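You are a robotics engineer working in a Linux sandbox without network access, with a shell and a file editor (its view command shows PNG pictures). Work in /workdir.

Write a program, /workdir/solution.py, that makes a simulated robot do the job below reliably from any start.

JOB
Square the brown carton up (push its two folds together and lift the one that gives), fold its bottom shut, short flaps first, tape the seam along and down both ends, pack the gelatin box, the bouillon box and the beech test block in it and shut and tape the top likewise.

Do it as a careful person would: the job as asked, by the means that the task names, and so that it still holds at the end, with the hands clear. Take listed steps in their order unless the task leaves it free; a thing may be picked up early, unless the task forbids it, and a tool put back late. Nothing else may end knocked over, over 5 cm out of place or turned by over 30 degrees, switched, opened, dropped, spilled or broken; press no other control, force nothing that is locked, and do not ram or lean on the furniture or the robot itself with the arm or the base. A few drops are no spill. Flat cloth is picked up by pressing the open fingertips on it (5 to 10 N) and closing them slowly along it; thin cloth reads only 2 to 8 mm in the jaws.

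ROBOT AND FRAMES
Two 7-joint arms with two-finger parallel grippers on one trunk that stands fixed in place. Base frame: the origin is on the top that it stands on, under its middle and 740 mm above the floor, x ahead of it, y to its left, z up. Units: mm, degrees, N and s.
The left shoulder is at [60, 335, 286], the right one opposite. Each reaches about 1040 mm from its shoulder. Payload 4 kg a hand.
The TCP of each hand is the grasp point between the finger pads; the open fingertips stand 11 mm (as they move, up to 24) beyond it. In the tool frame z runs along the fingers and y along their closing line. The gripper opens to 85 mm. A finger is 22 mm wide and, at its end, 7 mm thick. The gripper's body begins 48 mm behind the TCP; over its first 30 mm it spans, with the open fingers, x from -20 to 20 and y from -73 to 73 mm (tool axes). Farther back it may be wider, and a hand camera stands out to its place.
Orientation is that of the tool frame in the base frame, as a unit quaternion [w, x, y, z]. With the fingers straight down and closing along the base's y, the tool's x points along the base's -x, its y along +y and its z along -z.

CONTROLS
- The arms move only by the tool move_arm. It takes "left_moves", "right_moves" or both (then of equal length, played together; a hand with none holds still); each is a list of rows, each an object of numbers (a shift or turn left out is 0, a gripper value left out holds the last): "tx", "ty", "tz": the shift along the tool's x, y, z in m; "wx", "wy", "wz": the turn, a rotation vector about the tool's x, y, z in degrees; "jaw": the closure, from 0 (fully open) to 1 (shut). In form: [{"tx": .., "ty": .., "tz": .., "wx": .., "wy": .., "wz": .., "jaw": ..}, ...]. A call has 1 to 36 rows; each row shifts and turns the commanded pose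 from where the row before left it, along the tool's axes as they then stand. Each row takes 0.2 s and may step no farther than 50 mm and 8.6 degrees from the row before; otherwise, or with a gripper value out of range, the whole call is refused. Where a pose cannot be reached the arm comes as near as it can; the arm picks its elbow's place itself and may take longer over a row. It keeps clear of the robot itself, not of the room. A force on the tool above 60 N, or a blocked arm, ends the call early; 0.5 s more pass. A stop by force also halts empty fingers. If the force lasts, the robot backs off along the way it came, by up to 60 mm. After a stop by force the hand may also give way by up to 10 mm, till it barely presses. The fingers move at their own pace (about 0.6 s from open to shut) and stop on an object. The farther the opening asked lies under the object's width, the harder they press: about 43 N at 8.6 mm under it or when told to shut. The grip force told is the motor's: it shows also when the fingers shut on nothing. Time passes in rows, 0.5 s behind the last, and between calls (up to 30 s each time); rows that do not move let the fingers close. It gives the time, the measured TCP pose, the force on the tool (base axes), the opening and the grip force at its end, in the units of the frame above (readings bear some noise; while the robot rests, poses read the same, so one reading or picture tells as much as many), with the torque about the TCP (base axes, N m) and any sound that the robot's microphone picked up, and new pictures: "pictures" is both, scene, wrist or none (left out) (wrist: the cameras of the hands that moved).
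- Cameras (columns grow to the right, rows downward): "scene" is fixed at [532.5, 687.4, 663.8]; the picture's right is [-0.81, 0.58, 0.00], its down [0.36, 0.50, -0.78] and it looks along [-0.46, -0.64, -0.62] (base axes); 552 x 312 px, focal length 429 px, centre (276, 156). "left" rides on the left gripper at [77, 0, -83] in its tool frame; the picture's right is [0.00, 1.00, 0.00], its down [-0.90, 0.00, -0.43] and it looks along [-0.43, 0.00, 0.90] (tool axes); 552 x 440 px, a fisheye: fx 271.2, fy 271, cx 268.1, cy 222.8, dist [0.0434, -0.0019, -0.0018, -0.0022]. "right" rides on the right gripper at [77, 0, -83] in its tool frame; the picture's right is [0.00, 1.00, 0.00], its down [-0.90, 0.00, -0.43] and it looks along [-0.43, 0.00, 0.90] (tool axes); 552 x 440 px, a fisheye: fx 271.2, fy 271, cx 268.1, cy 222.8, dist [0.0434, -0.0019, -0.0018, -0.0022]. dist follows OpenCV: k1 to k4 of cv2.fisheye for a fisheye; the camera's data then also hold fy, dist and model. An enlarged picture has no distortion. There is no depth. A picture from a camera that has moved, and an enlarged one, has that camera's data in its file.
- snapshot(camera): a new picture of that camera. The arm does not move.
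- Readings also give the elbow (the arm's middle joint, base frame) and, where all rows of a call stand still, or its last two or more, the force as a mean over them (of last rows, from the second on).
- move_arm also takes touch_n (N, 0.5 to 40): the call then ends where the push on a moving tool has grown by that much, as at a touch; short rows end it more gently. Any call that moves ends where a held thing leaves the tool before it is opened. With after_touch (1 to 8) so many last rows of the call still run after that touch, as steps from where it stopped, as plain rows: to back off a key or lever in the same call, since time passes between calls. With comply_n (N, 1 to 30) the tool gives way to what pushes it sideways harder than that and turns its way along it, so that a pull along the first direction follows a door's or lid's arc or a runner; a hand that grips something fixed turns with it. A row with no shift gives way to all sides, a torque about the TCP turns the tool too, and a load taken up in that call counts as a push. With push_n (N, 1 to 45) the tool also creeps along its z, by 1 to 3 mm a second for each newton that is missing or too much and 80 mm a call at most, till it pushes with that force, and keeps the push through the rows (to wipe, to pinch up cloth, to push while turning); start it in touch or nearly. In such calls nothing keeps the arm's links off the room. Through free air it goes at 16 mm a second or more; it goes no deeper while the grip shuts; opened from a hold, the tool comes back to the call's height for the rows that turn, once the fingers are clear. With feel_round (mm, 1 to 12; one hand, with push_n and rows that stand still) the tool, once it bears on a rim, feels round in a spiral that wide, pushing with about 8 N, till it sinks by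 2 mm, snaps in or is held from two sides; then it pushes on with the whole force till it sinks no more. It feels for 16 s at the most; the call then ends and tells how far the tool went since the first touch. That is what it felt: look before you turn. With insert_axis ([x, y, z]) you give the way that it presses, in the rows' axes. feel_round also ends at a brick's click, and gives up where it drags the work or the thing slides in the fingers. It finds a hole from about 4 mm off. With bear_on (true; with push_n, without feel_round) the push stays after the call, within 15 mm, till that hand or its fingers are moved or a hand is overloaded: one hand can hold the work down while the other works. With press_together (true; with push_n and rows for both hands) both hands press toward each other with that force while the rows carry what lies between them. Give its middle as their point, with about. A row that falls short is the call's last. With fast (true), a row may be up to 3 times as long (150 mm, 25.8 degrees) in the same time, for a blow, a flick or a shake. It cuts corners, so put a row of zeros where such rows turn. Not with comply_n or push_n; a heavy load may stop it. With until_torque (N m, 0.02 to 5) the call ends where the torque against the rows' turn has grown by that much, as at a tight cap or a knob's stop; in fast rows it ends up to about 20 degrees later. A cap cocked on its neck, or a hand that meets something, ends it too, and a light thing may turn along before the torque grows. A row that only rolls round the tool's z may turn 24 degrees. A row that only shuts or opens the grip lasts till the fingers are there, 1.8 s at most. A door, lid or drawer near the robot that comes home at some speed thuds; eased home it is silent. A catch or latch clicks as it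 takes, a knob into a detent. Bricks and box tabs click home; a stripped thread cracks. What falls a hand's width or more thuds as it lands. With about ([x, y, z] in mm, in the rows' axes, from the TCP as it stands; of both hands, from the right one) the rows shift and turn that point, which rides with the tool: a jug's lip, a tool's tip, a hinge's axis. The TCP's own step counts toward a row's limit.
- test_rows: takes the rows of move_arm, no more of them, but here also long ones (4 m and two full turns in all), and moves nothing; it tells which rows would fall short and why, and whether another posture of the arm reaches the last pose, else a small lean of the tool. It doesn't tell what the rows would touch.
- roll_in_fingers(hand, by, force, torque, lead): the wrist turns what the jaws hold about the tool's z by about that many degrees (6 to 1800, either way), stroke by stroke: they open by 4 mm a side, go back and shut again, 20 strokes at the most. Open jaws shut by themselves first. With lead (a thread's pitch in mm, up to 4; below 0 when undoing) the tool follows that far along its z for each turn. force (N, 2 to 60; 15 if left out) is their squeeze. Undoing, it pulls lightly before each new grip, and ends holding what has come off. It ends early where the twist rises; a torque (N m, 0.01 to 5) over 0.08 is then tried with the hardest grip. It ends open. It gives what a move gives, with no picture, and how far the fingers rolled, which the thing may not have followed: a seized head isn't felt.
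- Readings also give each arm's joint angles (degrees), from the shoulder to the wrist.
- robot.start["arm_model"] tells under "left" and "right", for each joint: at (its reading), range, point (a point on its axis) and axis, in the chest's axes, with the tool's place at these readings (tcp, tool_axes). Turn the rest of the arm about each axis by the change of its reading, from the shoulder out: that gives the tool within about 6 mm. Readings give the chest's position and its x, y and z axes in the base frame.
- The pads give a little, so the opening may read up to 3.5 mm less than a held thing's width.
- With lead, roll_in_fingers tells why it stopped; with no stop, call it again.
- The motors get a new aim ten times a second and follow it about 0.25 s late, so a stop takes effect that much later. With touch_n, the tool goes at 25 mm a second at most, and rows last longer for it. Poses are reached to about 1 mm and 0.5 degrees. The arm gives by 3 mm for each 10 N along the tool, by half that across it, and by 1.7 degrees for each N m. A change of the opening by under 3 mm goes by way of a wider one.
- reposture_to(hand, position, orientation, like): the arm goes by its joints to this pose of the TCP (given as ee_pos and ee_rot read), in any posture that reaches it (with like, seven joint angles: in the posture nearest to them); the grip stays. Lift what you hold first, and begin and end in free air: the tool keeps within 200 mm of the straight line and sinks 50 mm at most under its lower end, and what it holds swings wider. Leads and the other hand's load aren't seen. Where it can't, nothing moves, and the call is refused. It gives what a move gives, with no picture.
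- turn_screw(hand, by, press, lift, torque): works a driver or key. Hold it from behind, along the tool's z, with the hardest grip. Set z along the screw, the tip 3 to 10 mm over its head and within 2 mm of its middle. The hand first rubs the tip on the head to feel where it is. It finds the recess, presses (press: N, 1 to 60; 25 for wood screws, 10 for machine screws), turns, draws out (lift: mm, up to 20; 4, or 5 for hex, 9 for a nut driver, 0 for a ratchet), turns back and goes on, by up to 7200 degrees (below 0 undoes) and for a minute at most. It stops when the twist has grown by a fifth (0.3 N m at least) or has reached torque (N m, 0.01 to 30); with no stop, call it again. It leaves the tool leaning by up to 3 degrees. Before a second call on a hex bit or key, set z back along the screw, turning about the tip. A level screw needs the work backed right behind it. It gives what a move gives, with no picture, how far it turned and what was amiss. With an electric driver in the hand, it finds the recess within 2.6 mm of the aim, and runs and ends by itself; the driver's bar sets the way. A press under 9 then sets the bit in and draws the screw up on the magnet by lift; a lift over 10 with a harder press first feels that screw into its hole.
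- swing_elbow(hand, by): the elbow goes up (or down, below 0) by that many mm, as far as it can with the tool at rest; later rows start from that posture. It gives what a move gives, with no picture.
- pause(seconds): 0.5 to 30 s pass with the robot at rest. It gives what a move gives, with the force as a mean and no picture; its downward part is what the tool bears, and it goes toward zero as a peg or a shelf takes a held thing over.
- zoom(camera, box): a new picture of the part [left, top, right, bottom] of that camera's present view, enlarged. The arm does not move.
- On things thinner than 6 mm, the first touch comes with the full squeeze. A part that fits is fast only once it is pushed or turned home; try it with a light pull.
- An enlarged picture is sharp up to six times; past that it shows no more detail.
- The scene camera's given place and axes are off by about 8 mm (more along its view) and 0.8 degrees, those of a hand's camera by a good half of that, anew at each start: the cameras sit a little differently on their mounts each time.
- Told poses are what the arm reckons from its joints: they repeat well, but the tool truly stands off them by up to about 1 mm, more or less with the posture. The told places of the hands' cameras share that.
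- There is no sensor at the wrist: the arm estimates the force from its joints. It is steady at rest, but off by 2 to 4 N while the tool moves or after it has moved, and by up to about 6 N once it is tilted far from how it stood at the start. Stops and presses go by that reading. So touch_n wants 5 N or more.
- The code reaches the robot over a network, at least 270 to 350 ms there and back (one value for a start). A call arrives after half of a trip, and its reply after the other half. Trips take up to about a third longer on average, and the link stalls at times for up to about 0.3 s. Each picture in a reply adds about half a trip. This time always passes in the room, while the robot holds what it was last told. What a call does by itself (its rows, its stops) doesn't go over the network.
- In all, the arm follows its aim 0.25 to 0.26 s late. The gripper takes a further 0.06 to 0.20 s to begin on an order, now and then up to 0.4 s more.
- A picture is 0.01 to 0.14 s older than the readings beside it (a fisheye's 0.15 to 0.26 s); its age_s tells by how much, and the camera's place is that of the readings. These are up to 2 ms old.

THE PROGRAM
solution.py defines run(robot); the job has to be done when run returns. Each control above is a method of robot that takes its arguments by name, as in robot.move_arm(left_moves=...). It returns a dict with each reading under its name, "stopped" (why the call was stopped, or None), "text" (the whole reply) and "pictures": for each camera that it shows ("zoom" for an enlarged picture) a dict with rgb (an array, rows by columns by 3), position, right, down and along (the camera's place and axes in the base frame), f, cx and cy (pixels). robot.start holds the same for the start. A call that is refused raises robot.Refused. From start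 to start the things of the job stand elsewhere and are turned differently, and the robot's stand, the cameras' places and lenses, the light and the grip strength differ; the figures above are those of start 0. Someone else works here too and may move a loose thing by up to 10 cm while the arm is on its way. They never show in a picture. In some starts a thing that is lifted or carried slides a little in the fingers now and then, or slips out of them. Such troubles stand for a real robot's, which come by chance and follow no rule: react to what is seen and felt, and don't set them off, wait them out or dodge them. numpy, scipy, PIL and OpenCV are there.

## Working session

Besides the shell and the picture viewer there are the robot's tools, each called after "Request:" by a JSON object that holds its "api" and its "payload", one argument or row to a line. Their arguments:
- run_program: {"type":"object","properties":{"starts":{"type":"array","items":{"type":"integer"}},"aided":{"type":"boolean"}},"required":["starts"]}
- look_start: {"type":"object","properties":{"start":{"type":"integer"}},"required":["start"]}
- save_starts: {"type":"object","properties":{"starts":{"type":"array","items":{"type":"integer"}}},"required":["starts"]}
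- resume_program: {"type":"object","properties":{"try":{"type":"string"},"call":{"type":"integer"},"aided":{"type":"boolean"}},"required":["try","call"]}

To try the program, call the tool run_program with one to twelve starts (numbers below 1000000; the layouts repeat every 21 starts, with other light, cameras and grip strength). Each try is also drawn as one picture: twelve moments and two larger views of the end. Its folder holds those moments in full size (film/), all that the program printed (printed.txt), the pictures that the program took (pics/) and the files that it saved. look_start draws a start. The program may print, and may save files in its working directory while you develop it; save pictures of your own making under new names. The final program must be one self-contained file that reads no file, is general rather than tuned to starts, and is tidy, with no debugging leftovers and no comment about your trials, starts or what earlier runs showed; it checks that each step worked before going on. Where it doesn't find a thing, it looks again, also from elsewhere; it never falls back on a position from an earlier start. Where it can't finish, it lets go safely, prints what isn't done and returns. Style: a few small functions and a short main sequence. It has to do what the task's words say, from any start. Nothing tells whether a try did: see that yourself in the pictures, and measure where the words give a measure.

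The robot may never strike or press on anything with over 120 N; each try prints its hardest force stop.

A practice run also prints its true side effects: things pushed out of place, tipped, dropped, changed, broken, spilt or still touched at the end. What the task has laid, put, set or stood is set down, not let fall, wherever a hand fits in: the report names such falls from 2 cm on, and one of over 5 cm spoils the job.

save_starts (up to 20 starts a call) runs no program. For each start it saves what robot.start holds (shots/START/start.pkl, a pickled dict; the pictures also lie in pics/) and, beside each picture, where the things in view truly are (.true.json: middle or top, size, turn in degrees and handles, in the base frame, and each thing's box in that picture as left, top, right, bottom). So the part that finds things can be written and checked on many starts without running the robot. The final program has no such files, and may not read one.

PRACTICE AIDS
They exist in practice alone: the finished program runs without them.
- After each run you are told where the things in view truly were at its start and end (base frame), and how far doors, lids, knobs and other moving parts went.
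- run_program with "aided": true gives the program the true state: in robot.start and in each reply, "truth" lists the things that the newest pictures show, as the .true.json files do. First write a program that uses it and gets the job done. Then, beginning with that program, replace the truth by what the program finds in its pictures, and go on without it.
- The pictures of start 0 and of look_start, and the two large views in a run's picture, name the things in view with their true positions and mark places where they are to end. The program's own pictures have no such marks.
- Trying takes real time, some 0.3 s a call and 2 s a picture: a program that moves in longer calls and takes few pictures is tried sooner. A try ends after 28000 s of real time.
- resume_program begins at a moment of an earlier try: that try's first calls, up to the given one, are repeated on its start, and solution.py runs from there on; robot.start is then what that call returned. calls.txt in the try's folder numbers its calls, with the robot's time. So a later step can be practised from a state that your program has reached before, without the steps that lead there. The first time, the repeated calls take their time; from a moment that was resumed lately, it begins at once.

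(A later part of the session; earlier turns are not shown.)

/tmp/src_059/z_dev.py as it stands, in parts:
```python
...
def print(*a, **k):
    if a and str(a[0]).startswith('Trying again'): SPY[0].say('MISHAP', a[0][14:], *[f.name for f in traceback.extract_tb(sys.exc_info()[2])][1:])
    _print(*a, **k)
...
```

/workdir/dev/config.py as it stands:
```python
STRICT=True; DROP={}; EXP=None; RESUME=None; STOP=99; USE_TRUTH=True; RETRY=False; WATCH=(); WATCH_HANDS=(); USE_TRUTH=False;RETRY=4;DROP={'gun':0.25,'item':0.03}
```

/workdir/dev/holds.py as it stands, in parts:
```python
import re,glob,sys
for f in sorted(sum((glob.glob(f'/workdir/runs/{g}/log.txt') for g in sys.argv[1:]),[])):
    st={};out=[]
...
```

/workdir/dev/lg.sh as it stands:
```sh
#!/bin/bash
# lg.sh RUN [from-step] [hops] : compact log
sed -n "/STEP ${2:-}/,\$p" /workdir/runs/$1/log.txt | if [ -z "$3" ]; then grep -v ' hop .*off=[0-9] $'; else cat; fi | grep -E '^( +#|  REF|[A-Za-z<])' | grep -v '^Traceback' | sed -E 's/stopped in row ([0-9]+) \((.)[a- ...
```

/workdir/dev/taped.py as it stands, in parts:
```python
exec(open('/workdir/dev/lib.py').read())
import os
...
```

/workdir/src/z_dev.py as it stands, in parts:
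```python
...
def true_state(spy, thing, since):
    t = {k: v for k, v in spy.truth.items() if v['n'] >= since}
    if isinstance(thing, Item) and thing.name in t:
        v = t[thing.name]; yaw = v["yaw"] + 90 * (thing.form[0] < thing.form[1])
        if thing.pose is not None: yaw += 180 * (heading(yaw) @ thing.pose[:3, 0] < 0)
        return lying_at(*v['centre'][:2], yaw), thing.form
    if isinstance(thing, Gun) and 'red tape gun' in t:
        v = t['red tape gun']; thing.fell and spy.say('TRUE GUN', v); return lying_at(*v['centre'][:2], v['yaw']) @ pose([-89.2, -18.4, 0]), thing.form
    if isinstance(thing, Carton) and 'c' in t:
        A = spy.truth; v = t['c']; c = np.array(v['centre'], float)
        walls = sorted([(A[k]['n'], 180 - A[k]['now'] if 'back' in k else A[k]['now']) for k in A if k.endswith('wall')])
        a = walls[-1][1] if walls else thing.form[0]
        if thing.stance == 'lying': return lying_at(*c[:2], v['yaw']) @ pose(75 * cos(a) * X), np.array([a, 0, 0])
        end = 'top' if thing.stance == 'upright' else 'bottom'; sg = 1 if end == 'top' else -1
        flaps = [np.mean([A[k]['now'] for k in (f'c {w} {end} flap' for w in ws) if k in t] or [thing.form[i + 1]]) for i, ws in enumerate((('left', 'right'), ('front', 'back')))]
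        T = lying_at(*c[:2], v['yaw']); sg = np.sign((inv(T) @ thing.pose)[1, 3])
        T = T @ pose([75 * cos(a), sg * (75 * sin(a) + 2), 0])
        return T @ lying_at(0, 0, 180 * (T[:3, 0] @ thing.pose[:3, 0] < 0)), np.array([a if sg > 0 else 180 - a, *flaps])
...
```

```bash
cd /workdir; cat > dev/drops.py <<'E'
exec(open('/workdir/dev/lib.py').read())
def arr(s): return np.array([float(v) for v in s.split()])
for f in sorted(sum((glob.glob(f'/workdir/runs/{g}/log.txt') for g in sys.argv[1:]),[])):
    L=open(f).read().split('\n')
    for i,l in enumerate(L):
        if 'MISHAP the tape gun left' in l:
            hops=[re.search(r'#(\d+) t=(\d+) (?:hop )?([lr])\[([^]]*)\]',x) for x in L[i-9:i]]
            t=next((x for x in L[i:] if x.startswith('TRUE GUN')),None); t=t and eval(t[9:])
            s=next((x for x in L[i:] if x.startswith('see tape gun')),'')
            print(f[14:-8],'SIM' if any('SIMUL' in x for x in L[i-4:i]) else 'REAL',*[arr(m[4]).astype(int).tolist() for m in hops if m][-4:],'->',t and (t['centre'],t.get('yaw'),t.get('size')),re.sub(r'.*\] ok=','',s)[:70])
E
python3 dev/drops.py '059*' '057*'; grep -h -m1 'TRUE GUN' runs/059_start45/log.txt; cat dev/carry.py | head -30
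```

```text
057_start33 REAL [-314, 435, 140] [-317, 431, 30] [-316, 431, 30] [-317, 431, 138] -> None True q=[0.72, -0.12] 1.4s at [-296.5  458.8] -128.4 []
057_start35 REAL [112, -509, 141] [235, 13, 306] [231, 7, 193] [199, -544, 395] -> None False q=[0.0, 0.0] 3.8s
059_start31 SIM [237, -12, 297] [127, 93, 218] [10, 186, 145] [9, 186, 145] -> ([44.0, 144.0, 29.0], -10.0, [307.0, 125.0, 58.0]) True q=[0.59, -0.08] 1.3s at [ 53.9 279.1] -68.0 [-1.] ERR [ 75.5 153.
059_start38 SIM [350, -420, 380] [350, -419, 380] [354, -58, 349] [354, -57, 348] -> None False q=[0.64, 0.09] 3.4s
059_start42 SIM [350, -420, 379] [221, 158, 199] [298, 334, 202] [298, 333, 201] -> None False q=[0.0, 0.0] 3.4s
059_start44 REAL [334, -125, 230] [332, -237, 239] [267, -363, 137] [157, -459, 92] -> ([339.0, -336.0, 29.0], 88.0, [307.0, 125.0, 58.0]) True q=[0.61, -0.07] 1.1s at [ 212.6 -351.9] 34.5 [-1.] ERR [ 68.9 144
059_start45 SIM [350, -420, 380] [350, -419, 379] [365, -80, 354] [365, -79, 354] -> ([422.0, -159.0, 49.0], 65.0, [307.0, 125.0, 58.0]) False q=[0.47, 0.1] 4.0s
059_start46 REAL [-84, 248, 84] [-147, 325, 93] [-266, 485, 140] [-265, 485, 139] -> ([-281.0, 478.0, 29.0], -149.0, [307.0, 125.0, 58.0]) True q=[0.74, -0.16] 1.1s at [-217.4  540.7] -151.1 [1.]
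059_start46 SIM [124, 90, 234] [28, 169, 174] [-39, 239, 147] [-38, 239, 147] -> ([-13.0, 215.0, 29.0], -44.0, [307.0, 125.0, 58.0]) True q=[0.68, -0.09] 1.2s at [ 45.2 327.2] -92.9 [-1.] ERR [ 53.1 139.
059_start47 SIM [368, -72, 371] [231, -11, 310] [125, 90, 221] [126, 91, 221] -> ([132.0, 79.0, 29.0], -3.0, [307.0, 125.0, 58.0]) True q=[0.85, 0.09] 1.2s at [163.1  65.5] -84.9 [-1.] ERR [121.    6.6
059_start48 SIM [350, -420, 380] [350, -419, 379] [214, 122, 193] [214, 122, 193] -> ([234.0, 157.0, 46.0], 111.0, [307.0, 125.0, 58.0]) True q=[0.56, 0.09] 1.2s at [268.2  77. ] 109.8 [1.] ERR [ 2.3 15.2] -
059_start50 SIM [349, -420, 380] [349, -420, 380] [374, -65, 359] [373, -65, 358] -> None False q=[0.66, 0.14] 3.3s
TRUE GUN {'name': 'red tape gun', 'centre': [422.0, -159.0, 49.0], 'size': [307.0, 125.0, 58.0], 'yaw': 65.0, 'tilt': 90, 'foot_top_z': [-64.0, 163.0], 'handles': [[383.0, -243.0, 32.0]], 'n': 682}
"""carry.py RUN FROM TO : where held things travel in a dry run"""
import sys;sys.path.insert(0,'/workdir/dev')
import dry2
from dry2 import *
V=len(sys.argv)>4 and sys.argv[4]=='v'
SC=[];RISK={}
def inside(sc,p):
    T,half=sc.bench;return (half[:2]-np.abs(carried(inv(T),p)[...,:2])).min(-1)
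_hop=Arms.hop
def hop(s,h,T,q):
    if h in s.held:
        t,g=s.held[h];G=s.chain[h].forward(np.linspace(s.joints(h),q,9))[0]@inv(g);c=(G@np.r_[t.bounds()[0],1])[:,:3]
        dt=1.1+np.abs(q-s.joints(h)).max()/21;m=inside(SC[0],c);tilt=np.degrees(np.arccos(np.clip(G[:,2,2],-1,1)))
        r=RISK.setdefault((SC[0].step,t.name[:3]),[0,0,0,0]);r[0]+=dt;r[1]+=dt*np.mean(m<20+0.15*c[:,2]);r[2]+=dt*np.mean(tilt>45);r[3]=max(r[3],c[:,2].max())
        if V: print(f'  {dt:.1f}s',c[-1].round(),'in',m.min().round(),'tilt',tilt[-1].round(),'yaw',round(bearing(G[-1,:3,0])),np.round(q))
    return _hop(s,h,T,q)
Arms.hop=hop
_restore=dry2.restore
def restore(spy,st):
    sc=_restore(spy,st);SC.append(sc)
    if st['n']<45: c=copy(sc);c.map_bench=c.find_all=lambda p:0;c.take_stock([]);sc.site,sc.flat_place=c.site,c.flat_place
    exec(' '.join(sys.argv[5:]),globals(),dict(sc=sc));return sc
dry2.restore=restore
d=sys.argv[1];k=int(sys.argv[2]);st=pickle.load(open(f'/workdir/runs/{d}/state{k:02d}.pkl','rb'));print(d[-7:],end=' ' if not V else '\n')
run(Dry(st['start'],st['reply']),(d,k),int(sys.argv[3]))
print(*[f'[{k[0]}{k[1]} {v[0]:.0f}s edge{v[1]:.0f} tilt{v[2]:.0f} z{v[3]:.0f}]' for k,v in RISK.items() if k[1]=='tap' or v[1]>1.5 or v[3]>290])
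```

```bash
cd /workdir; python3 - <<'E'
import cv2,glob,numpy as np
ims=[cv2.imread(sorted(glob.glob(f'runs/059_start{r}/film/11*'))[0])[20:380] for r in (31,45,46,47,48,44)]
cv2.imwrite('/tmp/v.png',np.vstack([np.hstack(ims[:3]),np.hstack(ims[3:])]))
E
```

```text
(no output)
```

View /tmp/v.png

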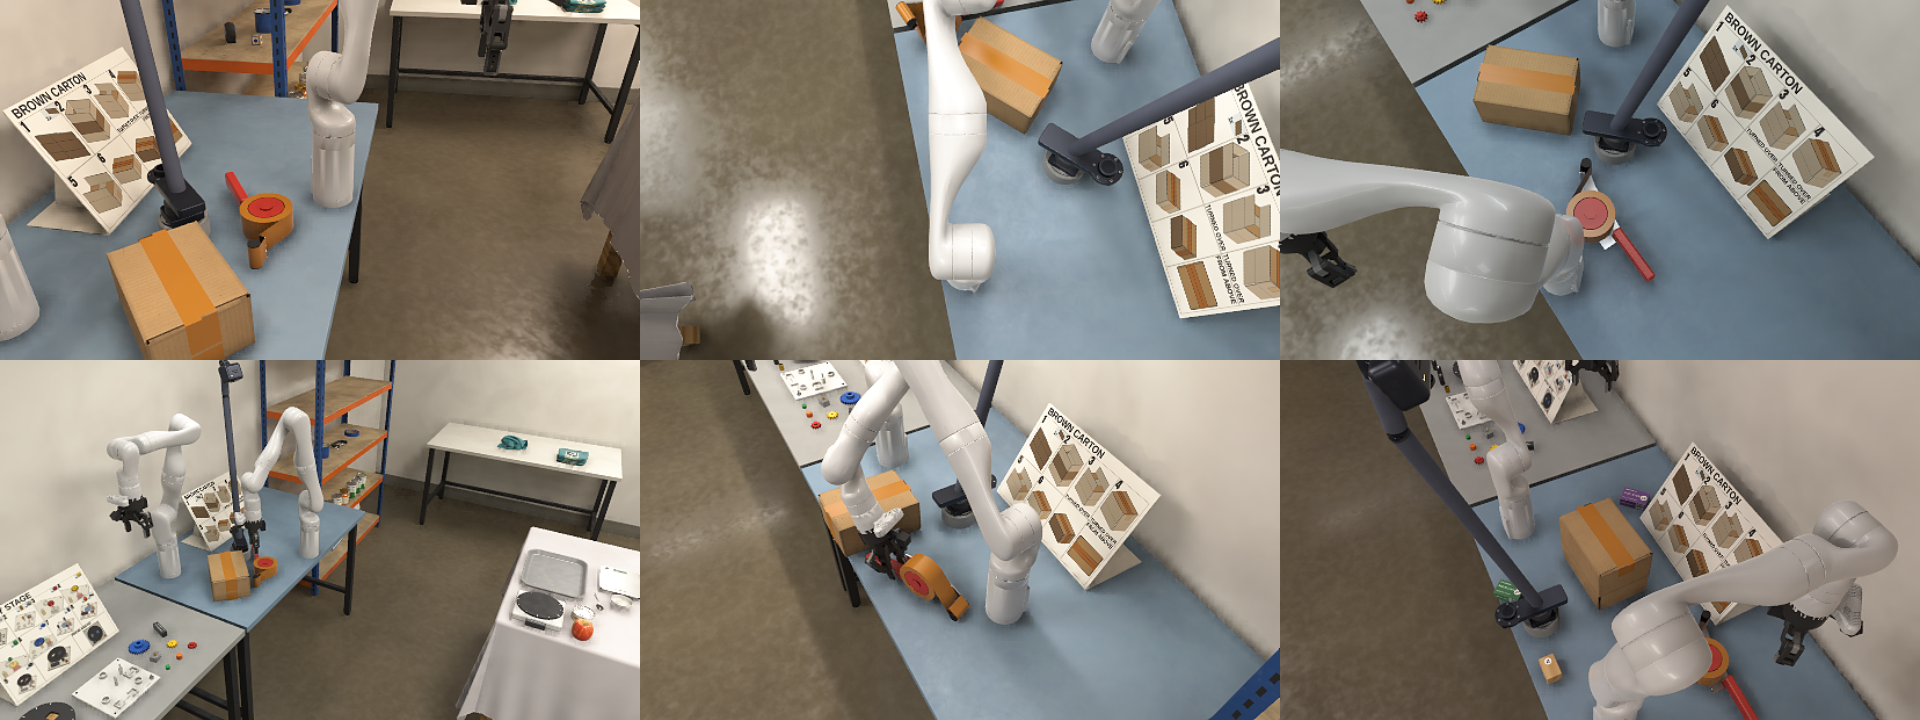

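```bash
cd /workdir; f() { sed -E 's/ t=[0-9]+//; s/\[[0-9, ]+\] q=/q=/; s/ true \[.*//' | cut -c1-${1:-125}; }; echo 49; dev/lg.sh 059_start49 13 | grep -v -e 'see [ctb]' | sed -n '2,30p' | f 190 | grep -v 'w=8[45].*w=8[45]'; echo 31; dev/lg.sh 059_start31 15 1 | grep -B5 -A1 -m1 'blocked' | f 130; grep -h 'MISHAP a move' runs/059_start31/log.txt | cut -c130-; for r in 38 45; do echo $r; dev/lg.sh 059_start$r 1 | grep -B3 -A14 -m1 'MISHAP a hand' | grep -E 'TOUCH|see [gb]' | f; done
```

```text
49
see gelatin box q=[0.9, 0.0] at [16. -177.] 135.2 [85. 54. 30.] ERR [-0. 1.4] 0.3
 #353 l[15.8 -177. 36.7] F[-1 -1 -1] w=85.2/0
 #354 l[15.9 -177. 36.6] F[-1 -1 0] w=58.4/0
 #355 l[15.9 -177. 36.6] F[-1 -1 0] w=54.4/0
 #356 l[15.9 -177. 36.6] F[-1 -1 0] w=51.2/0
 #357 l[15.9 -177. 36.6] F[-1 -2 0] w=48.4/0
MISHAP the fingers missed the gelatin box. pack pick_up
 #358 l[-5.8 -154.6 213.4] F[-2 0 -2] w=48.4/0
 #359 r[350.1 -420.1 450.] F[0 -1 -1] w=85.2/0
see gelatin box q=[0.86, 0.0] at [-61. -238.] -40.0 [85. 54. 30.] ERR [0. 1.4] -177.0
see gelatin box q=[0.86, 0.0] at [-61. -238.] -40.0 [85. 54. 30.] ERR [-0. -1.4] 3.0
 #384 l[349.8 419.6 379.9] F[-1 0 0] w=0.0/22 r[350.2 -419.6 380.1] F[0 0 1] w=0.0/20
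see gelatin box q=[0.89, 0.0] at [-60. -236.5] -42.8 [85. 54. 30.] ERR [-0.3 0.4] 0.2
 #390 l[-60. -235.7 68.2] F[0 -1 1] w=0.0/22
 #391 l[-60.4 -236.2 53.6] F[0 1 3] w=0.0/16 TOUCH l8
 #392 l[0.6 -201.1 53.5] F[-1 1 1] w=0.0/22
 #393 l[0.2 -200.9 57.7] F[-1 1 0] w=0.0/22 left hand : row 1 (row 1: the arm would meet the other arm; short by 32.0 mm and 0.0 degrees)
MISHAP a move ended early (out of reach). pack shift_item draw_out shift move
 #394 l[0.2 -200.9 57.4] F[0 1 0] w=12.0/0
 #395 l[0.3 -200.9 57.4] F[0 0 0] w=12.0/0 left hand : row 1 (row 1: the arm would meet the other arm; short by 10.0 mm and 0.0 degrees)
 #396 r[350.2 -419.6 380.1] F[0 -1 0] w=12.0/0
 #397 r[350.3 -419.1 449.8] F[1 0 -1] w=12.0/0
 #399 hop lq=[74 -2 23 101 4 68 -85] off=12 [86. -2. 34. 101. 5. 68. -86.]
see gelatin box q=[0.86, 0.0] at [-44. -230.5] -41.5 [85. 54. 30.] ERR [0.3 -0.4] 1.5
see gelatin box q=[0.86, 0.0] at [-44. -230.5] -41.5 [85. 54. 30.] ERR [0.3 -0.4] 1.5
 #421 l[350. 419.6 380.3] F[-1 0 0] w=0.0/14 r[349.7 -419.5 379.6] F[2 0 1] w=0.0/22
31
 #475 l[275.3 -90.5 233.3] F[0 1 0] w=42.1/0 r[174.8 -88.8 233.1] F[-2 -1 -1] w=42.1/0
 #476 hop l[488 -229 552] q=[-5 40 -74 82 -32 14 -58] off=2 
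 #477 hop l[470 -200 435] q=[-3 39 -84 98 -84 -29 -41] off=3 
 #478 hop lq=[-1 41 -97 113 -138 -77 -19] off=2 
 #479 hop r[-99 -126 388] q=[-18 47 -125 132 -21 46 63] off=1 
 #480 hop r[-71 -114 554] q=[-72 42 -136 139 -73 67 72] off=48 stopped (right hand): the arm was blocked (forearm on something out
 #481 hop r[-99 -126 388] q=[-18 47 -125 132 -20 46 62] off=1 
e measured one). fold_flaps bend_flaps approach reach travel <genexpr> glide glide hop
38
see beech test block q=[0.83, 0.0] at [313.5 73.] -168.5 [40. 60. 35.] ERR [-0.7 -0.9] -0.5
 #77 l[313.6 73. 45.4] F[1 -1 3] w=85.1/0 TOUCH l9
see gelatin box q=[0.87, 0.0] at [16.5 -178.] 136.0 [85. 54. 30.] ERR [-2.5 0.4] 1.0
see bouillon box q=[0.77, 0.01] at [-176.5 80.] 137.8 [75. 46. 32.] ERR [0.4 -1.1] 2.8
see beech test block q=[0.78, 0.0] at [278. 128.] -169.0 [40. 60. 35.] ERR [0. 0.] -1.0
see beech test block q=[0.82, 0.0] at [279.5 128.] -166.8 [40. 60. 35.] ERR [-1.5 0.3] 1.2
45
see beech test block q=[0.8, 0.0] at [323. 45.] -87.0 [40. 60. 35.] ERR [2.1 1.9] -1.0
 #72 l[322.9 45.5 45.] F[0 1 2] w=85.5/0 TOUCH l9
see gelatin box q=[0.89, 0.0] at [-18. -143.] 44.0 [85. 54. 30.] ERR [0.7 2.1] -1.0
see bouillon box q=[0.84, 0.01] at [-185.5 624.] 134.8 [75. 46. 32.] ERR [-6. -3.2] -0.2
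see beech test block q=[0.54, 0.0] at [266.5 60.5] -86.5 [40. 60. 35.] ERR [-2.5 -0.3] -1.5
see beech test block q=[0.81, 0.0] at [269.5 57.] -83.8 [40. 60. 35.] ERR [1.2 2.4] 1.3
```

```bash
cd /workdir; wc -l src/*.py; ls runs | tail -15; cat dev/mk.sh
```

```text
  141 src/a_geometry.py
  424 src/b_motion.py
  114 src/c_vision.py
  121 src/d_things.py
  248 src/e_scene.py
  701 src/f_job.py
   80 src/g_main.py
  141 src/z_dev.py
 1970 total
058_start51
058_start56
058_start58
059_start31
059_start38
059_start42
059_start43
059_start44
059_start45
059_start46
059_start47
059_start48
059_start49
059_start50
059_start56
#!/bin/bash
# mk.sh 'RESUME=..;STOP=..'  -> development build
cd /workdir; echo "STRICT=True; DROP={}; EXP=None; RESUME=None; STOP=99; USE_TRUTH=True; RETRY=False; WATCH=(); WATCH_HANDS=(); $1" > dev/config.py; cat src/*.py > solution.py; python3 -m py_compile solution.py
```

```bash
cd /workdir; sed -n 1,420p src/f_job.py
```

```text
# ---------------------------------------------------------------- picking and placing

OVER_FLAPS = 200


def from_above(T, height=110):
    return [shifted(T, height * Z), T]


def first(options, what):
    for option in options:
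        return option
    raise OutOfReach(f"no arm can reach {what}")


def carry(arms, h, A, B, height=110):
    """Down to A, up again, across, and down to B."""
    return from_above(A) + arms.over_bench(h, shifted(A, height * Z), shifted(B, height * Z)) + [B]


def pick_up(scene, thing, h, grip, width, way=from_above):
    """Takes a thing in a posture that suits the way that the hand is to go from the grip's pose."""
    arms = scene.arms
    path = scene.approach(thing, lambda: {h: way(thing.pose @ grip)})[h]
    arms.set_opening([h], min(85, width + 32))
    arms.feel({h: path[:2]})
    if thing is scene.gun:
        arms.set_opening([h], 0)
    else:
        arms.close_gently(h, width)
    if not arms.grips(h) or not -6 < arms.opening(h) - width < 2:
        raise Failed(f"the fingers missed the {thing.name}")
    arms.held[h] = thing, grip
    if thing is scene.gun and thing.form[0] > 0:
        thing.core = grip @ scene.core_in_hand(h)
    arms.shift([h], 110 * Z, step=20)


def put_down(scene, h, goal, height=110, slack=22):
    """Lowers the held thing till it stands, at most slack above the goal."""
    arms = scene.arms
    thing, grip = arms.held[h]
    arms.reach({h: from_above(goal @ grip, height)})
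    if thing is scene.gun:
        grip = scene.grip_on_gun(h)
    if arms.move({h: shifted(goal @ grip, 22 * Z)}, step=10, touch_n=12):
        arms.move({h: shifted(goal @ grip, -6 * Z)}, step=3, touch_n=7)
    elif apart(arms.at(h), goal @ grip)[0] > slack:
        arms.move({h: shifted(goal @ grip, height * Z)}, step=20)
        raise Failed(f"the {thing.name} came down on something")
    thing.pose = goal
    del arms.held[h]
    arms.set_opening([h], arms.opening(h) + 8)
    arms.shift([h], height * Z, step=20)


def item_grips(arms, item, T, leans, depth, room=8, carton_pose=None):
    """The hands and grips with which the item can be taken at T, also with the open carton at carton_pose."""
    boxes = [thing.box() for thing in arms.standing() if thing is not item]
    if carton_pose is not None:
        boxes.append((shifted(carton_pose, 90 * Z), np.array([110, 121, 90]) + room / 2))
    for lean, h, out in itertools.product(leans, HANDS[::1 if T[1, 3] > 0 else -1], (X, -X)):
        grip = pose((item.form[2] + 20 - depth) * Z, leaning(out, lean))
        hand = carried(T @ grip, hand_balls(item.form[1] + 12))
        if all(box_gap(hand, *box) > -3 for box in boxes) and arms.can(h, from_above(T @ grip), room):
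            yield h, grip


def work_zone(scene):
    """Boxes round the parts of the bench that the carton and the hands will sweep before the packing is done."""
    carton, site = copy(scene.carton), pose(scene.site[:3, 3])
    zone = [spanning(site, [-138, -138, 0], [138, 138, 0])]
    if carton.stance != "upright":
        zone += [spanning(site, [0, -135, 0], [155, 135, 0]), spanning(site, [-45, -600, 0], [140, 600, 0])]
    if carton.stance == "lying":
        zone += [(T, carton.bounds()[1] + 15) for start in (carton.pose, scene.flat_place) for T in sliding(scene, start)]
        if carton.form[0] <= 18:
            carton.pose = scene.flat_place
        hand = carried(np.array(pinning(carton, *way_to_pin(scene.arms, carton))[:3]), hand_balls(0)).reshape(-1, 4)
        zone += [(lying_at(x, y, 0), np.full(3, min(r, 28) + 12)) for x, y, z, r in hand if z - r < 37]
    return zone


def in_the_way(item, T, zone, margin=0):
    return any(within(carried(T, item.solids(item.form)), box, margin).any() for box in zone)


def free_places(scene, item, radius):
    """Places for the item outside the work zone and a hand's width from other things, those near the site first."""
    zone = work_zone(scene) + [(T, half + [25, 40, 0]) for T, half in (t.box() for t in scene.arms.standing() if t is not item)]
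    spots = GRID[::2, ::2][(scene.open_bench & (norm(GRID - scene.site[:3, 3], axis=2) < radius))[::2, ::2]]
    spots = spots[within(spots, scene.bench, -36) & ~np.any([within(spots, box, 25) for box in zone], 0)]
    for p, yaw in itertools.product(sorted(spots, key=lambda p: norm(p - scene.site[:3, 3])), range(0, 180, 45)):
        T = lying_at(*p[:2], yaw)
        if not in_the_way(item, T, zone, 5) and scene.arms.room(carried(T, item.balls())) > 10:
            yield T


def ways_to_pack(scene, item, T, carton_pose, room):
    """The hands, grips and slots that take the item from T into the carton, with the hand's camera over its middle."""
    for h, grip in item_grips(scene.arms, item, T, (0, 10, -10), 14, room, carton_pose):
        slot = item.packed() @ lying_at(0, 0, 180 * (grip[0, 0] < 0))
        if scene.arms.can(h, carry(scene.arms, h, T @ grip, carton_pose @ slot @ grip, OVER_FLAPS), room):
            yield h, grip, slot


def draw_out(scene, thing):
    """Slides a thing under the fingertips out of a place where no hand can take it."""
    arms, (centre, half) = scene.arms, thing.bounds()
    boxes = [other.box() for other in arms.standing() if other is not thing]

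    def room(balls):
        return min(arms.room(balls), 80, *(box_gap(balls, *box) for box in boxes))

    def gain(by):
        places = [shifted(thing.pose, share * by) for share in (0.3, 0.6, 1)]
        on_bench = within(carried(places[-1], centre[None]), scene.bench, -50).all()
        return sum(room(carried(T, thing.balls())) for T in places) - apart(places[-1], scene.site)[0] / 3 + 500 * on_bench

    def way(R, by):
        T = touching(carried(thing.pose, centre[None])[0] + half[2] * Z, R, -Z)
        return [*from_above(T), shifted(T, by)]

    arms.set_opening(HANDS, 0)
    options = itertools.product(sorted(70 * heading(np.arange(0, 360, 30)[:, None]), key=gain)[:-5:-1], (0, 25, 45), HANDS, range(0, 360, 45))
    options = ((h, leaning(heading(angle), lean), by) for by, lean, h, angle in options)
    h, R, by = first(((h, R, by) for h, R, by in options if room(carried(np.array(way(R, by)), hand_balls(0)).reshape(-1, 4)) > 0
                      and arms.can(h, way(R, by))), f"the {thing.name}")
    path = scene.approach(thing, lambda: {h: way(R, by)})[h]
    arms.feel({h: shifted(path[1], 15 * Z)})
    arms.move({h: shifted(path[1], -10 * Z)}, step=3, touch_n=6)
    arms.shift([h], by, step=8)
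    arms.shift([h], 110 * Z)
    thing.pose = shifted(thing.pose, by)
    scene.find(thing, [scene.picture(h)])
    arms.rest(*HANDS)


def shift_item(scene, item, places):
    """Takes the item to the first of the places that a hand can carry it to."""
    arms = scene.arms
    arms.rest(*HANDS)
    for _ in range(3):
        if grips := list(item_grips(arms, item, item.pose, (0, 20, -20, 35), 20)):
            break
        draw_out(scene, item)
    goals = (place @ lying_at(0, 0, yaw) for place in places for yaw in (0, 180))
    h, grip, goal = first(((h, grip, goal) for goal in goals for h, grip in grips if arms.can(h, [goal @ grip], 18)
                           and arms.can(h, carry(arms, h, item.pose @ grip, goal @ grip))), f"a free place for the {item.name}")
    pick_up(scene, item, h, grip, item.form[1], lambda T: carry(arms, h, T, goal @ grip))
    put_down(scene, h, goal)
    scene.find(item, [scene.picture(h)])


def places_to_pack_from(scene, item, carton_pose):
    return (T for T in free_places(scene, item, 470) if any(ways_to_pack(scene, item, T, carton_pose, 15)))


def set_aside(scene, item):
    """Takes an item out of the carton's way, if possible to where it can be packed from."""
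    if in_the_way(item, item.pose, work_zone(scene)):
        in_reach = (T for T in free_places(scene, item, 950) if any(item_grips(scene.arms, item, T, (0, 20), 20, 40, scene.site)))
        shift_item(scene, item, itertools.chain(places_to_pack_from(scene, item, scene.site), in_reach))


def pack(scene, item):
    arms, carton = scene.arms, scene.carton
    if item not in arms.things:
        return
    arms.rest(*HANDS)
    if not any(ways_to_pack(scene, item, item.pose, carton.pose, 3)):
        shift_item(scene, item, places_to_pack_from(scene, item, carton.pose))
        arms.rest(*HANDS)
    h, grip, slot = first(ways_to_pack(scene, item, item.pose, carton.pose, 3), f"the {item.name}")
    pick_up(scene, item, h, grip, item.form[1], lambda T: carry(arms, h, T, carton.pose @ slot @ grip, OVER_FLAPS))
    scene.approach(carton, lambda: {h: from_above(carton.pose @ slot @ grip, OVER_FLAPS)})
    put_down(scene, h, carton.pose @ slot, OVER_FLAPS, 86 - item.form[2])
    if not scene.is_packed(item, scene.picture(h)):
        raise Failed(f"the {item.name} does not show in the carton")


# ---------------------------------------------------------------- setting the carton up

def sliding(scene, start):
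    """The flat carton's way to its place. It turns with the fingers only while it slides, so a short way gets a detour."""
    detour = max(0, 80 - apart(start, scene.flat_place)[0]) * SIDE[scene.gun_hand] * Y
    return [shifted(between(start, scene.flat_place, k / 4), detour * sin(45 * k)) for k in range(5)]


def drag_into_place(scene):
    """Slides the flat carton under the fingertips to where both hands reach its folds."""
    arms, carton = scene.arms, scene.carton

    def way(grip):
        return from_above(carton.pose @ grip, 170) + [T @ grip for T in sliding(scene, carton.pose)[1:]]

    for slack in (1, 1.2, 1.5, 2.5):
        if near(carton.pose, scene.flat_place, 14 * slack, 4 * slack):
            return
        arms.rest(*HANDS)
        grips = [pose([x, 0, 14], leaning(out, 0)) for x in (0, -60, 60) for out in (X, -X, Y, -Y)]
        h, grip = first(((h, grip) for grip in grips for h in HANDS if arms.can(h, way(grip))), "the flat carton")
        path = scene.approach(carton, lambda: {h: way(grip)})[h]
        arms.move({h: shifted(path[1], 90 * Z)})
        arms.feel({h: shifted(path[1], 18 * Z)})
        arms.move({h: path[1]}, step=4)
        arms.move({h: path[2:]}, step=10, angle=3)
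        arms.shift([h], 100 * Z)
        carton.pose = scene.flat_place
        scene.look_at_carton()
    raise Failed("the flat carton does not follow the fingers")


def against(point, out, lean, depth, forward):
    """Shut fingers whose flank touches point from the side out, depth above their tips, the wrist tipped ahead."""
    ahead = unit(X - out * out[0])
    R = leaning(out, lean)
    R = axes(R[:, 2] * cos(forward) - ahead * sin(forward), R[:, 0])
    return pose(point - R @ [-11, 0, 22 - depth], R)


def at_low_fold(carton, angle, push):
    """The hand that backs the fold which stays on the bench, while the walls stand at this angle."""
    e, late = carton.pose[:3, 0], max(0, angle - 50)
    return against(carton.low_fold() + (push - BOARD * sin(angle)) * e + (5 + late / 5) * Z, -e, 0.7 * late, 0, 32 + late / 4)


def at_high_fold(carton, angle, push=0):
    """The hand on the fold that gives: under it with the fingers' flank, and past upright with their tips."""
    e = carton.pose[:3, 0]
    foot = carton.low_fold() + (LENGTH - push) * e + BOARD * Z
    along, normal = cos(angle) * e + sin(angle) * Z, sin(angle) * e - cos(angle) * Z
    lean, depth = np.interp(angle, [0, 40], [0, 10]), np.interp(angle, [2, 20, 45], [0.4, 8, 14])
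    T = against(foot + WIDTH * along + BOARD * normal, e, lean, depth, 32)
    return T if angle < 90 else touching(foot + (WIDTH - 18) * along + BOARD * normal, T[:3, :3], -normal)


def fold_hands(carton):
    """The hand for the fold that gives, and the hand for the other fold."""
    return HANDS[::1 if carton.pose[1, 0] > 0 else -1]


def push_open(scene):
    """Pushes the two folds together and lifts the one that gives."""
    arms, carton = scene.arms, scene.carton
    if carton.form[0] > 18:
        return
    drag_into_place(scene)
    (lifter, stopper), low, high = fold_hands(carton), partial(at_low_fold, carton), partial(at_high_fold, carton)
    arms.set_opening(HANDS, 0)
    paths = scene.approach(carton, lambda: {stopper: from_above(low(2, -15), 90) + [low(55, 0), low(88, 0)],
                                            lifter: from_above(high(2, -15), 90) + [high(55), high(88)]})
    arms.feel({h: path[:2] for h, path in paths.items()})
    arms.move({stopper: low(2, 12), lifter: high(2, 14)}, step=3)
    arms.move({lifter: [high(10, 13), high(20, 11)]}, step=3)
    sweep = [(a, np.interp(a, [20, 55], [3, 0])) for a in np.r_[20:88:16j]] + [(a, 0) for a in np.r_[80:22:9j]] + [(22, -15)]
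    arms.move({stopper: [low(*place) for place in sweep], lifter: [high(*place) for place in sweep]}, step=14)
    arms.shift(HANDS, 90 * Z)
    carton.open_to(33)
    scene.look_at_carton()
    if carton.form[0] <= 18:
        raise Failed("the fold did not give")


def pinning(carton, swing, lean):
    """The path on which the fingertips pin a lower flap to the bench. They come from ahead, or from swing further round."""
    e, ahead = carton.pose[:3, 0], carton.pose[:3, 1] * np.sign(carton.pose[0, 1])
    R = leaning(e * sin(swing) - ahead * cos(swing), -lean)
    T = touching(carton.low_fold() + 98 * e + np.copysign(112, cos(swing)) * ahead + BOARD * Z, R, -Z)
    return [shifted(T, 8 * Z - 50 * R[:, 2]), shifted(T, 8 * Z)] + 3 * [shifted(T, -7 * Z)]


def way_to_pin(arms, carton):
    def fits(way):
        return any(room > 0 for _, room, _, _ in arms.ways(fold_hands(carton)[1], pinning(carton, *way), True, 100))

    return first(filter(fits, [(0, 52), (152, 58), (152, 62), (152, 65), (160, 65)]), "a flap to pin")


def square_up(scene):
    """Pins a flap to the bench and takes the walls past upright, as they spring back."""
    arms, carton = scene.arms, scene.carton
    if carton.form[0] > 72:
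        return
    (lifter, pinner), high = fold_hands(carton), partial(at_high_fold, carton)
    arms.set_opening(HANDS, 0)
    way = way_to_pin(arms, carton)
    paths = scene.approach(carton, lambda: {pinner: pinning(carton, *way),
                                            lifter: from_above(high(carton.form[0] - 6, -15), 90) + [high(55), high(88), high(135)]})
    arms.feel({h: path[:2] for h, path in paths.items()})
    arms.move({pinner: paths[pinner][2]}, step=3)
    arms.move({lifter: [high(a) for a in np.linspace(carton.form[0] - 6, 127, 20)]})
    arms.move({lifter: [high(a) for a in range(129, 144, 2)]}, touch_n=10)
    arms.move({lifter: [high(a) for a in np.linspace(128, 70, 9)] + [high(70, -20)]})
    arms.move({lifter: shifted(arms.aim[lifter], 60 * Z), pinner: paths[pinner][1]}, step=12)
    arms.move({pinner: paths[pinner][0]})
    carton.open_to(80)
    scene.look_at_carton()
    if carton.form[0] <= 72:
        raise Failed("the carton does not stay open")


def roll_over(scene, grasp, start, end, goal, stance):
    """Holds the carton between both hands at grasp, rolls it about the line between them and sets it down at goal.

    start and end tell where the hands' cameras point: 0 is ahead, 90 up and 180 back.
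    """
    arms, carton = scene.arms, scene.carton
    half = (LENGTH if abs(carton.pose[1, 0]) > 0.7 else WIDTH) / 2 + BOARD

    def hand(h, angle, gap):
        out, camera, lean = SIDE[h] * Y, X * cos(angle) + Z * sin(angle), 15 * cos(angle)
        R = axes(-out * cos(lean) - camera * sin(lean), camera)
        return pose(out * (half + gap + 11 * abs(sin(lean))) - 22.5 * R[:, 2], R)

    def plan():
        point, yaw = carried(carton.pose, grasp[None])[0], (bearing(carton.pose[:3, 0]) + 45) % 90 - 45
        frame = pose(point, turn(Z, yaw))
        corners = carried(inv(frame) @ carton.pose, carton.solids(carton.form).reshape(-1, 3))
        paths = {h: [frame @ hand(h, start, gap) for gap in (38, 10, -8)] for h in HANDS}
        for share in np.linspace(0, 1, max(abs(end - start) // 6, 8)):
            low = (corners @ turn(Y, (start - end) * share).T).min(0)
            x, y, _ = point + (goal - point) * share
            x = max(x + 55 * (start != end) * sin(180 * share) ** 0.7, 92 - low[0])
            frame = pose([x, y, 12 - low[2]], turn(Z, yaw * (1 - share)))
            for h in HANDS:
                paths[h].append(frame @ hand(h, start + (end - start) * share, -8))
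        return paths

    def check_squeeze():
        if (arms.give("left") - arms.give("right"))[1] < 6:
            raise Failed("the hands do not feel the carton between them")

    arms.set_opening(HANDS, 21)
    paths = scene.approach(carton, plan)
    arms.move({h: path[:2] for h, path in paths.items()})
    arms.move({h: path[2] for h, path in paths.items()}, step=4)
    check_squeeze()
    # The fingers keep opening a little, or the robot may take their give for a lost grip and stop squeezing.
    arms.move({h: path[3:] for h, path in paths.items()}, step=12, opening=24.3)
    check_squeeze()
    arms.shift(HANDS, -16 * Z, step=3, touch_n=7, opening=27.6)
    arms.move({h: shifted(arms.aim[h], 48 * SIDE[h] * Y) for h in HANDS}, step=6)
    centre = turn(Y, start - end) @ (carton.box()[0][:3, 3] - carried(carton.pose, grasp[None])[0]) + goal
    carton.pose = lying_at(*centre[:2], 90 * round(bearing(carton.pose[:3, 0]) / 90))
    form = carton.form if stance == carton.stance else np.array([90.0, 0, 0])
    carton.stance, carton.form = stance, form
    scene.look_at_carton()
    if abs(carton.form[2] - form[2]) > 35:
        raise Failed("the carton does not stand with its open flaps up")


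def stand_on_its_top(scene):
    if scene.carton.stance != "lying":
        return
    if scene.carton.pose[0, 1] < 0:
        roll_over(scene, np.array([0, 28, 102]), 0, 90, 232 * X, "inverted")
    else:
        roll_over(scene, np.array([0, 22, 114]), 90, 0, scene.site[:3, 3], "inverted")


def turn_upright(scene):
    if scene.carton.stance != "upright":
        roll_over(scene, 98 * Z, 180, 0, scene.site[:3, 3], "upright")


def off_site(scene):
    """How far the carton, whose two ends are alike, is shifted and turned from the site."""
    if apart(scene.carton.pose, scene.site)[1] > 110:
        scene.carton.pose = scene.carton.pose @ lying_at(0, 0, 180)
    return apart(scene.carton.pose, scene.site)


def slide_to_site(scene):
    """Takes the standing carton by a long flap and slides it round till it stands as the site does."""
    arms, carton = scene.arms, scene.carton

    def way(grip):
        return from_above(carton.pose @ grip, 70) + [
            shifted(between(carton.pose, scene.site, k / 10), 3 * (k < 10) * Z) @ grip for k in range(1, 11)]

    for slack in (1, 1, 1.5):
        if np.less(off_site(scene), (12 * slack, 5 * slack)).all():
            return
        h = OTHER[scene.gun_hand]
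        arms.rest(scene.gun_hand)
        arms.set_opening([h], 45)
        grips = [pose([0, 77 * side, carton.rim], turn(X, side * carton.form[2])) @ pose(63 * Z, leaning(out, 0))
                 for side in (-1, 1) for out in (X, -X)]
        grip = first((grip for grip in grips if arms.can(h, way(grip))), "the carton's flap")
        path = scene.approach(carton, lambda: {h: way(grip)})[h]
        arms.feel({h: path[:2]})
        arms.set_opening([h], 0)
        arms.move({h: path[2:]}, step=15, angle=5)
        arms.set_opening([h], 45)
        arms.shift([h], 70 * Z)
        carton.pose = scene.site
        scene.look_at_carton()
    raise Failed("the carton does not turn with the hand")


def bring_back_to_site(scene):
    """Lifts a standing carton that has strayed back between both hands, or else slides it by an open flap."""
    carton = scene.carton
    if carton.stance == "lying" or np.less(off_site(scene), (22, 8)).all():
        return
    with suppress(OutOfReach):
        if off_site(scene)[1] < 40:
            return roll_over(scene, min(98, carton.rim - 21) * Z, 0, 0, scene.site[:3, 3], carton.stance)
    with suppress(OutOfReach):
        if carton.form[2] < 65:
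            slide_to_site(scene)


# ---------------------------------------------------------------- flaps and tape

def on_flaps(scene, kind, angles, inside=False):
    """Paths on which the fingertips of the two hands follow a pair of flaps through these angles."""
    carton, paths = scene.carton, {}
    axis, half, drop, radius, leans, thick = {"short": (X, LENGTH / 2, BOARD, 55, (12, 12), 4),
```

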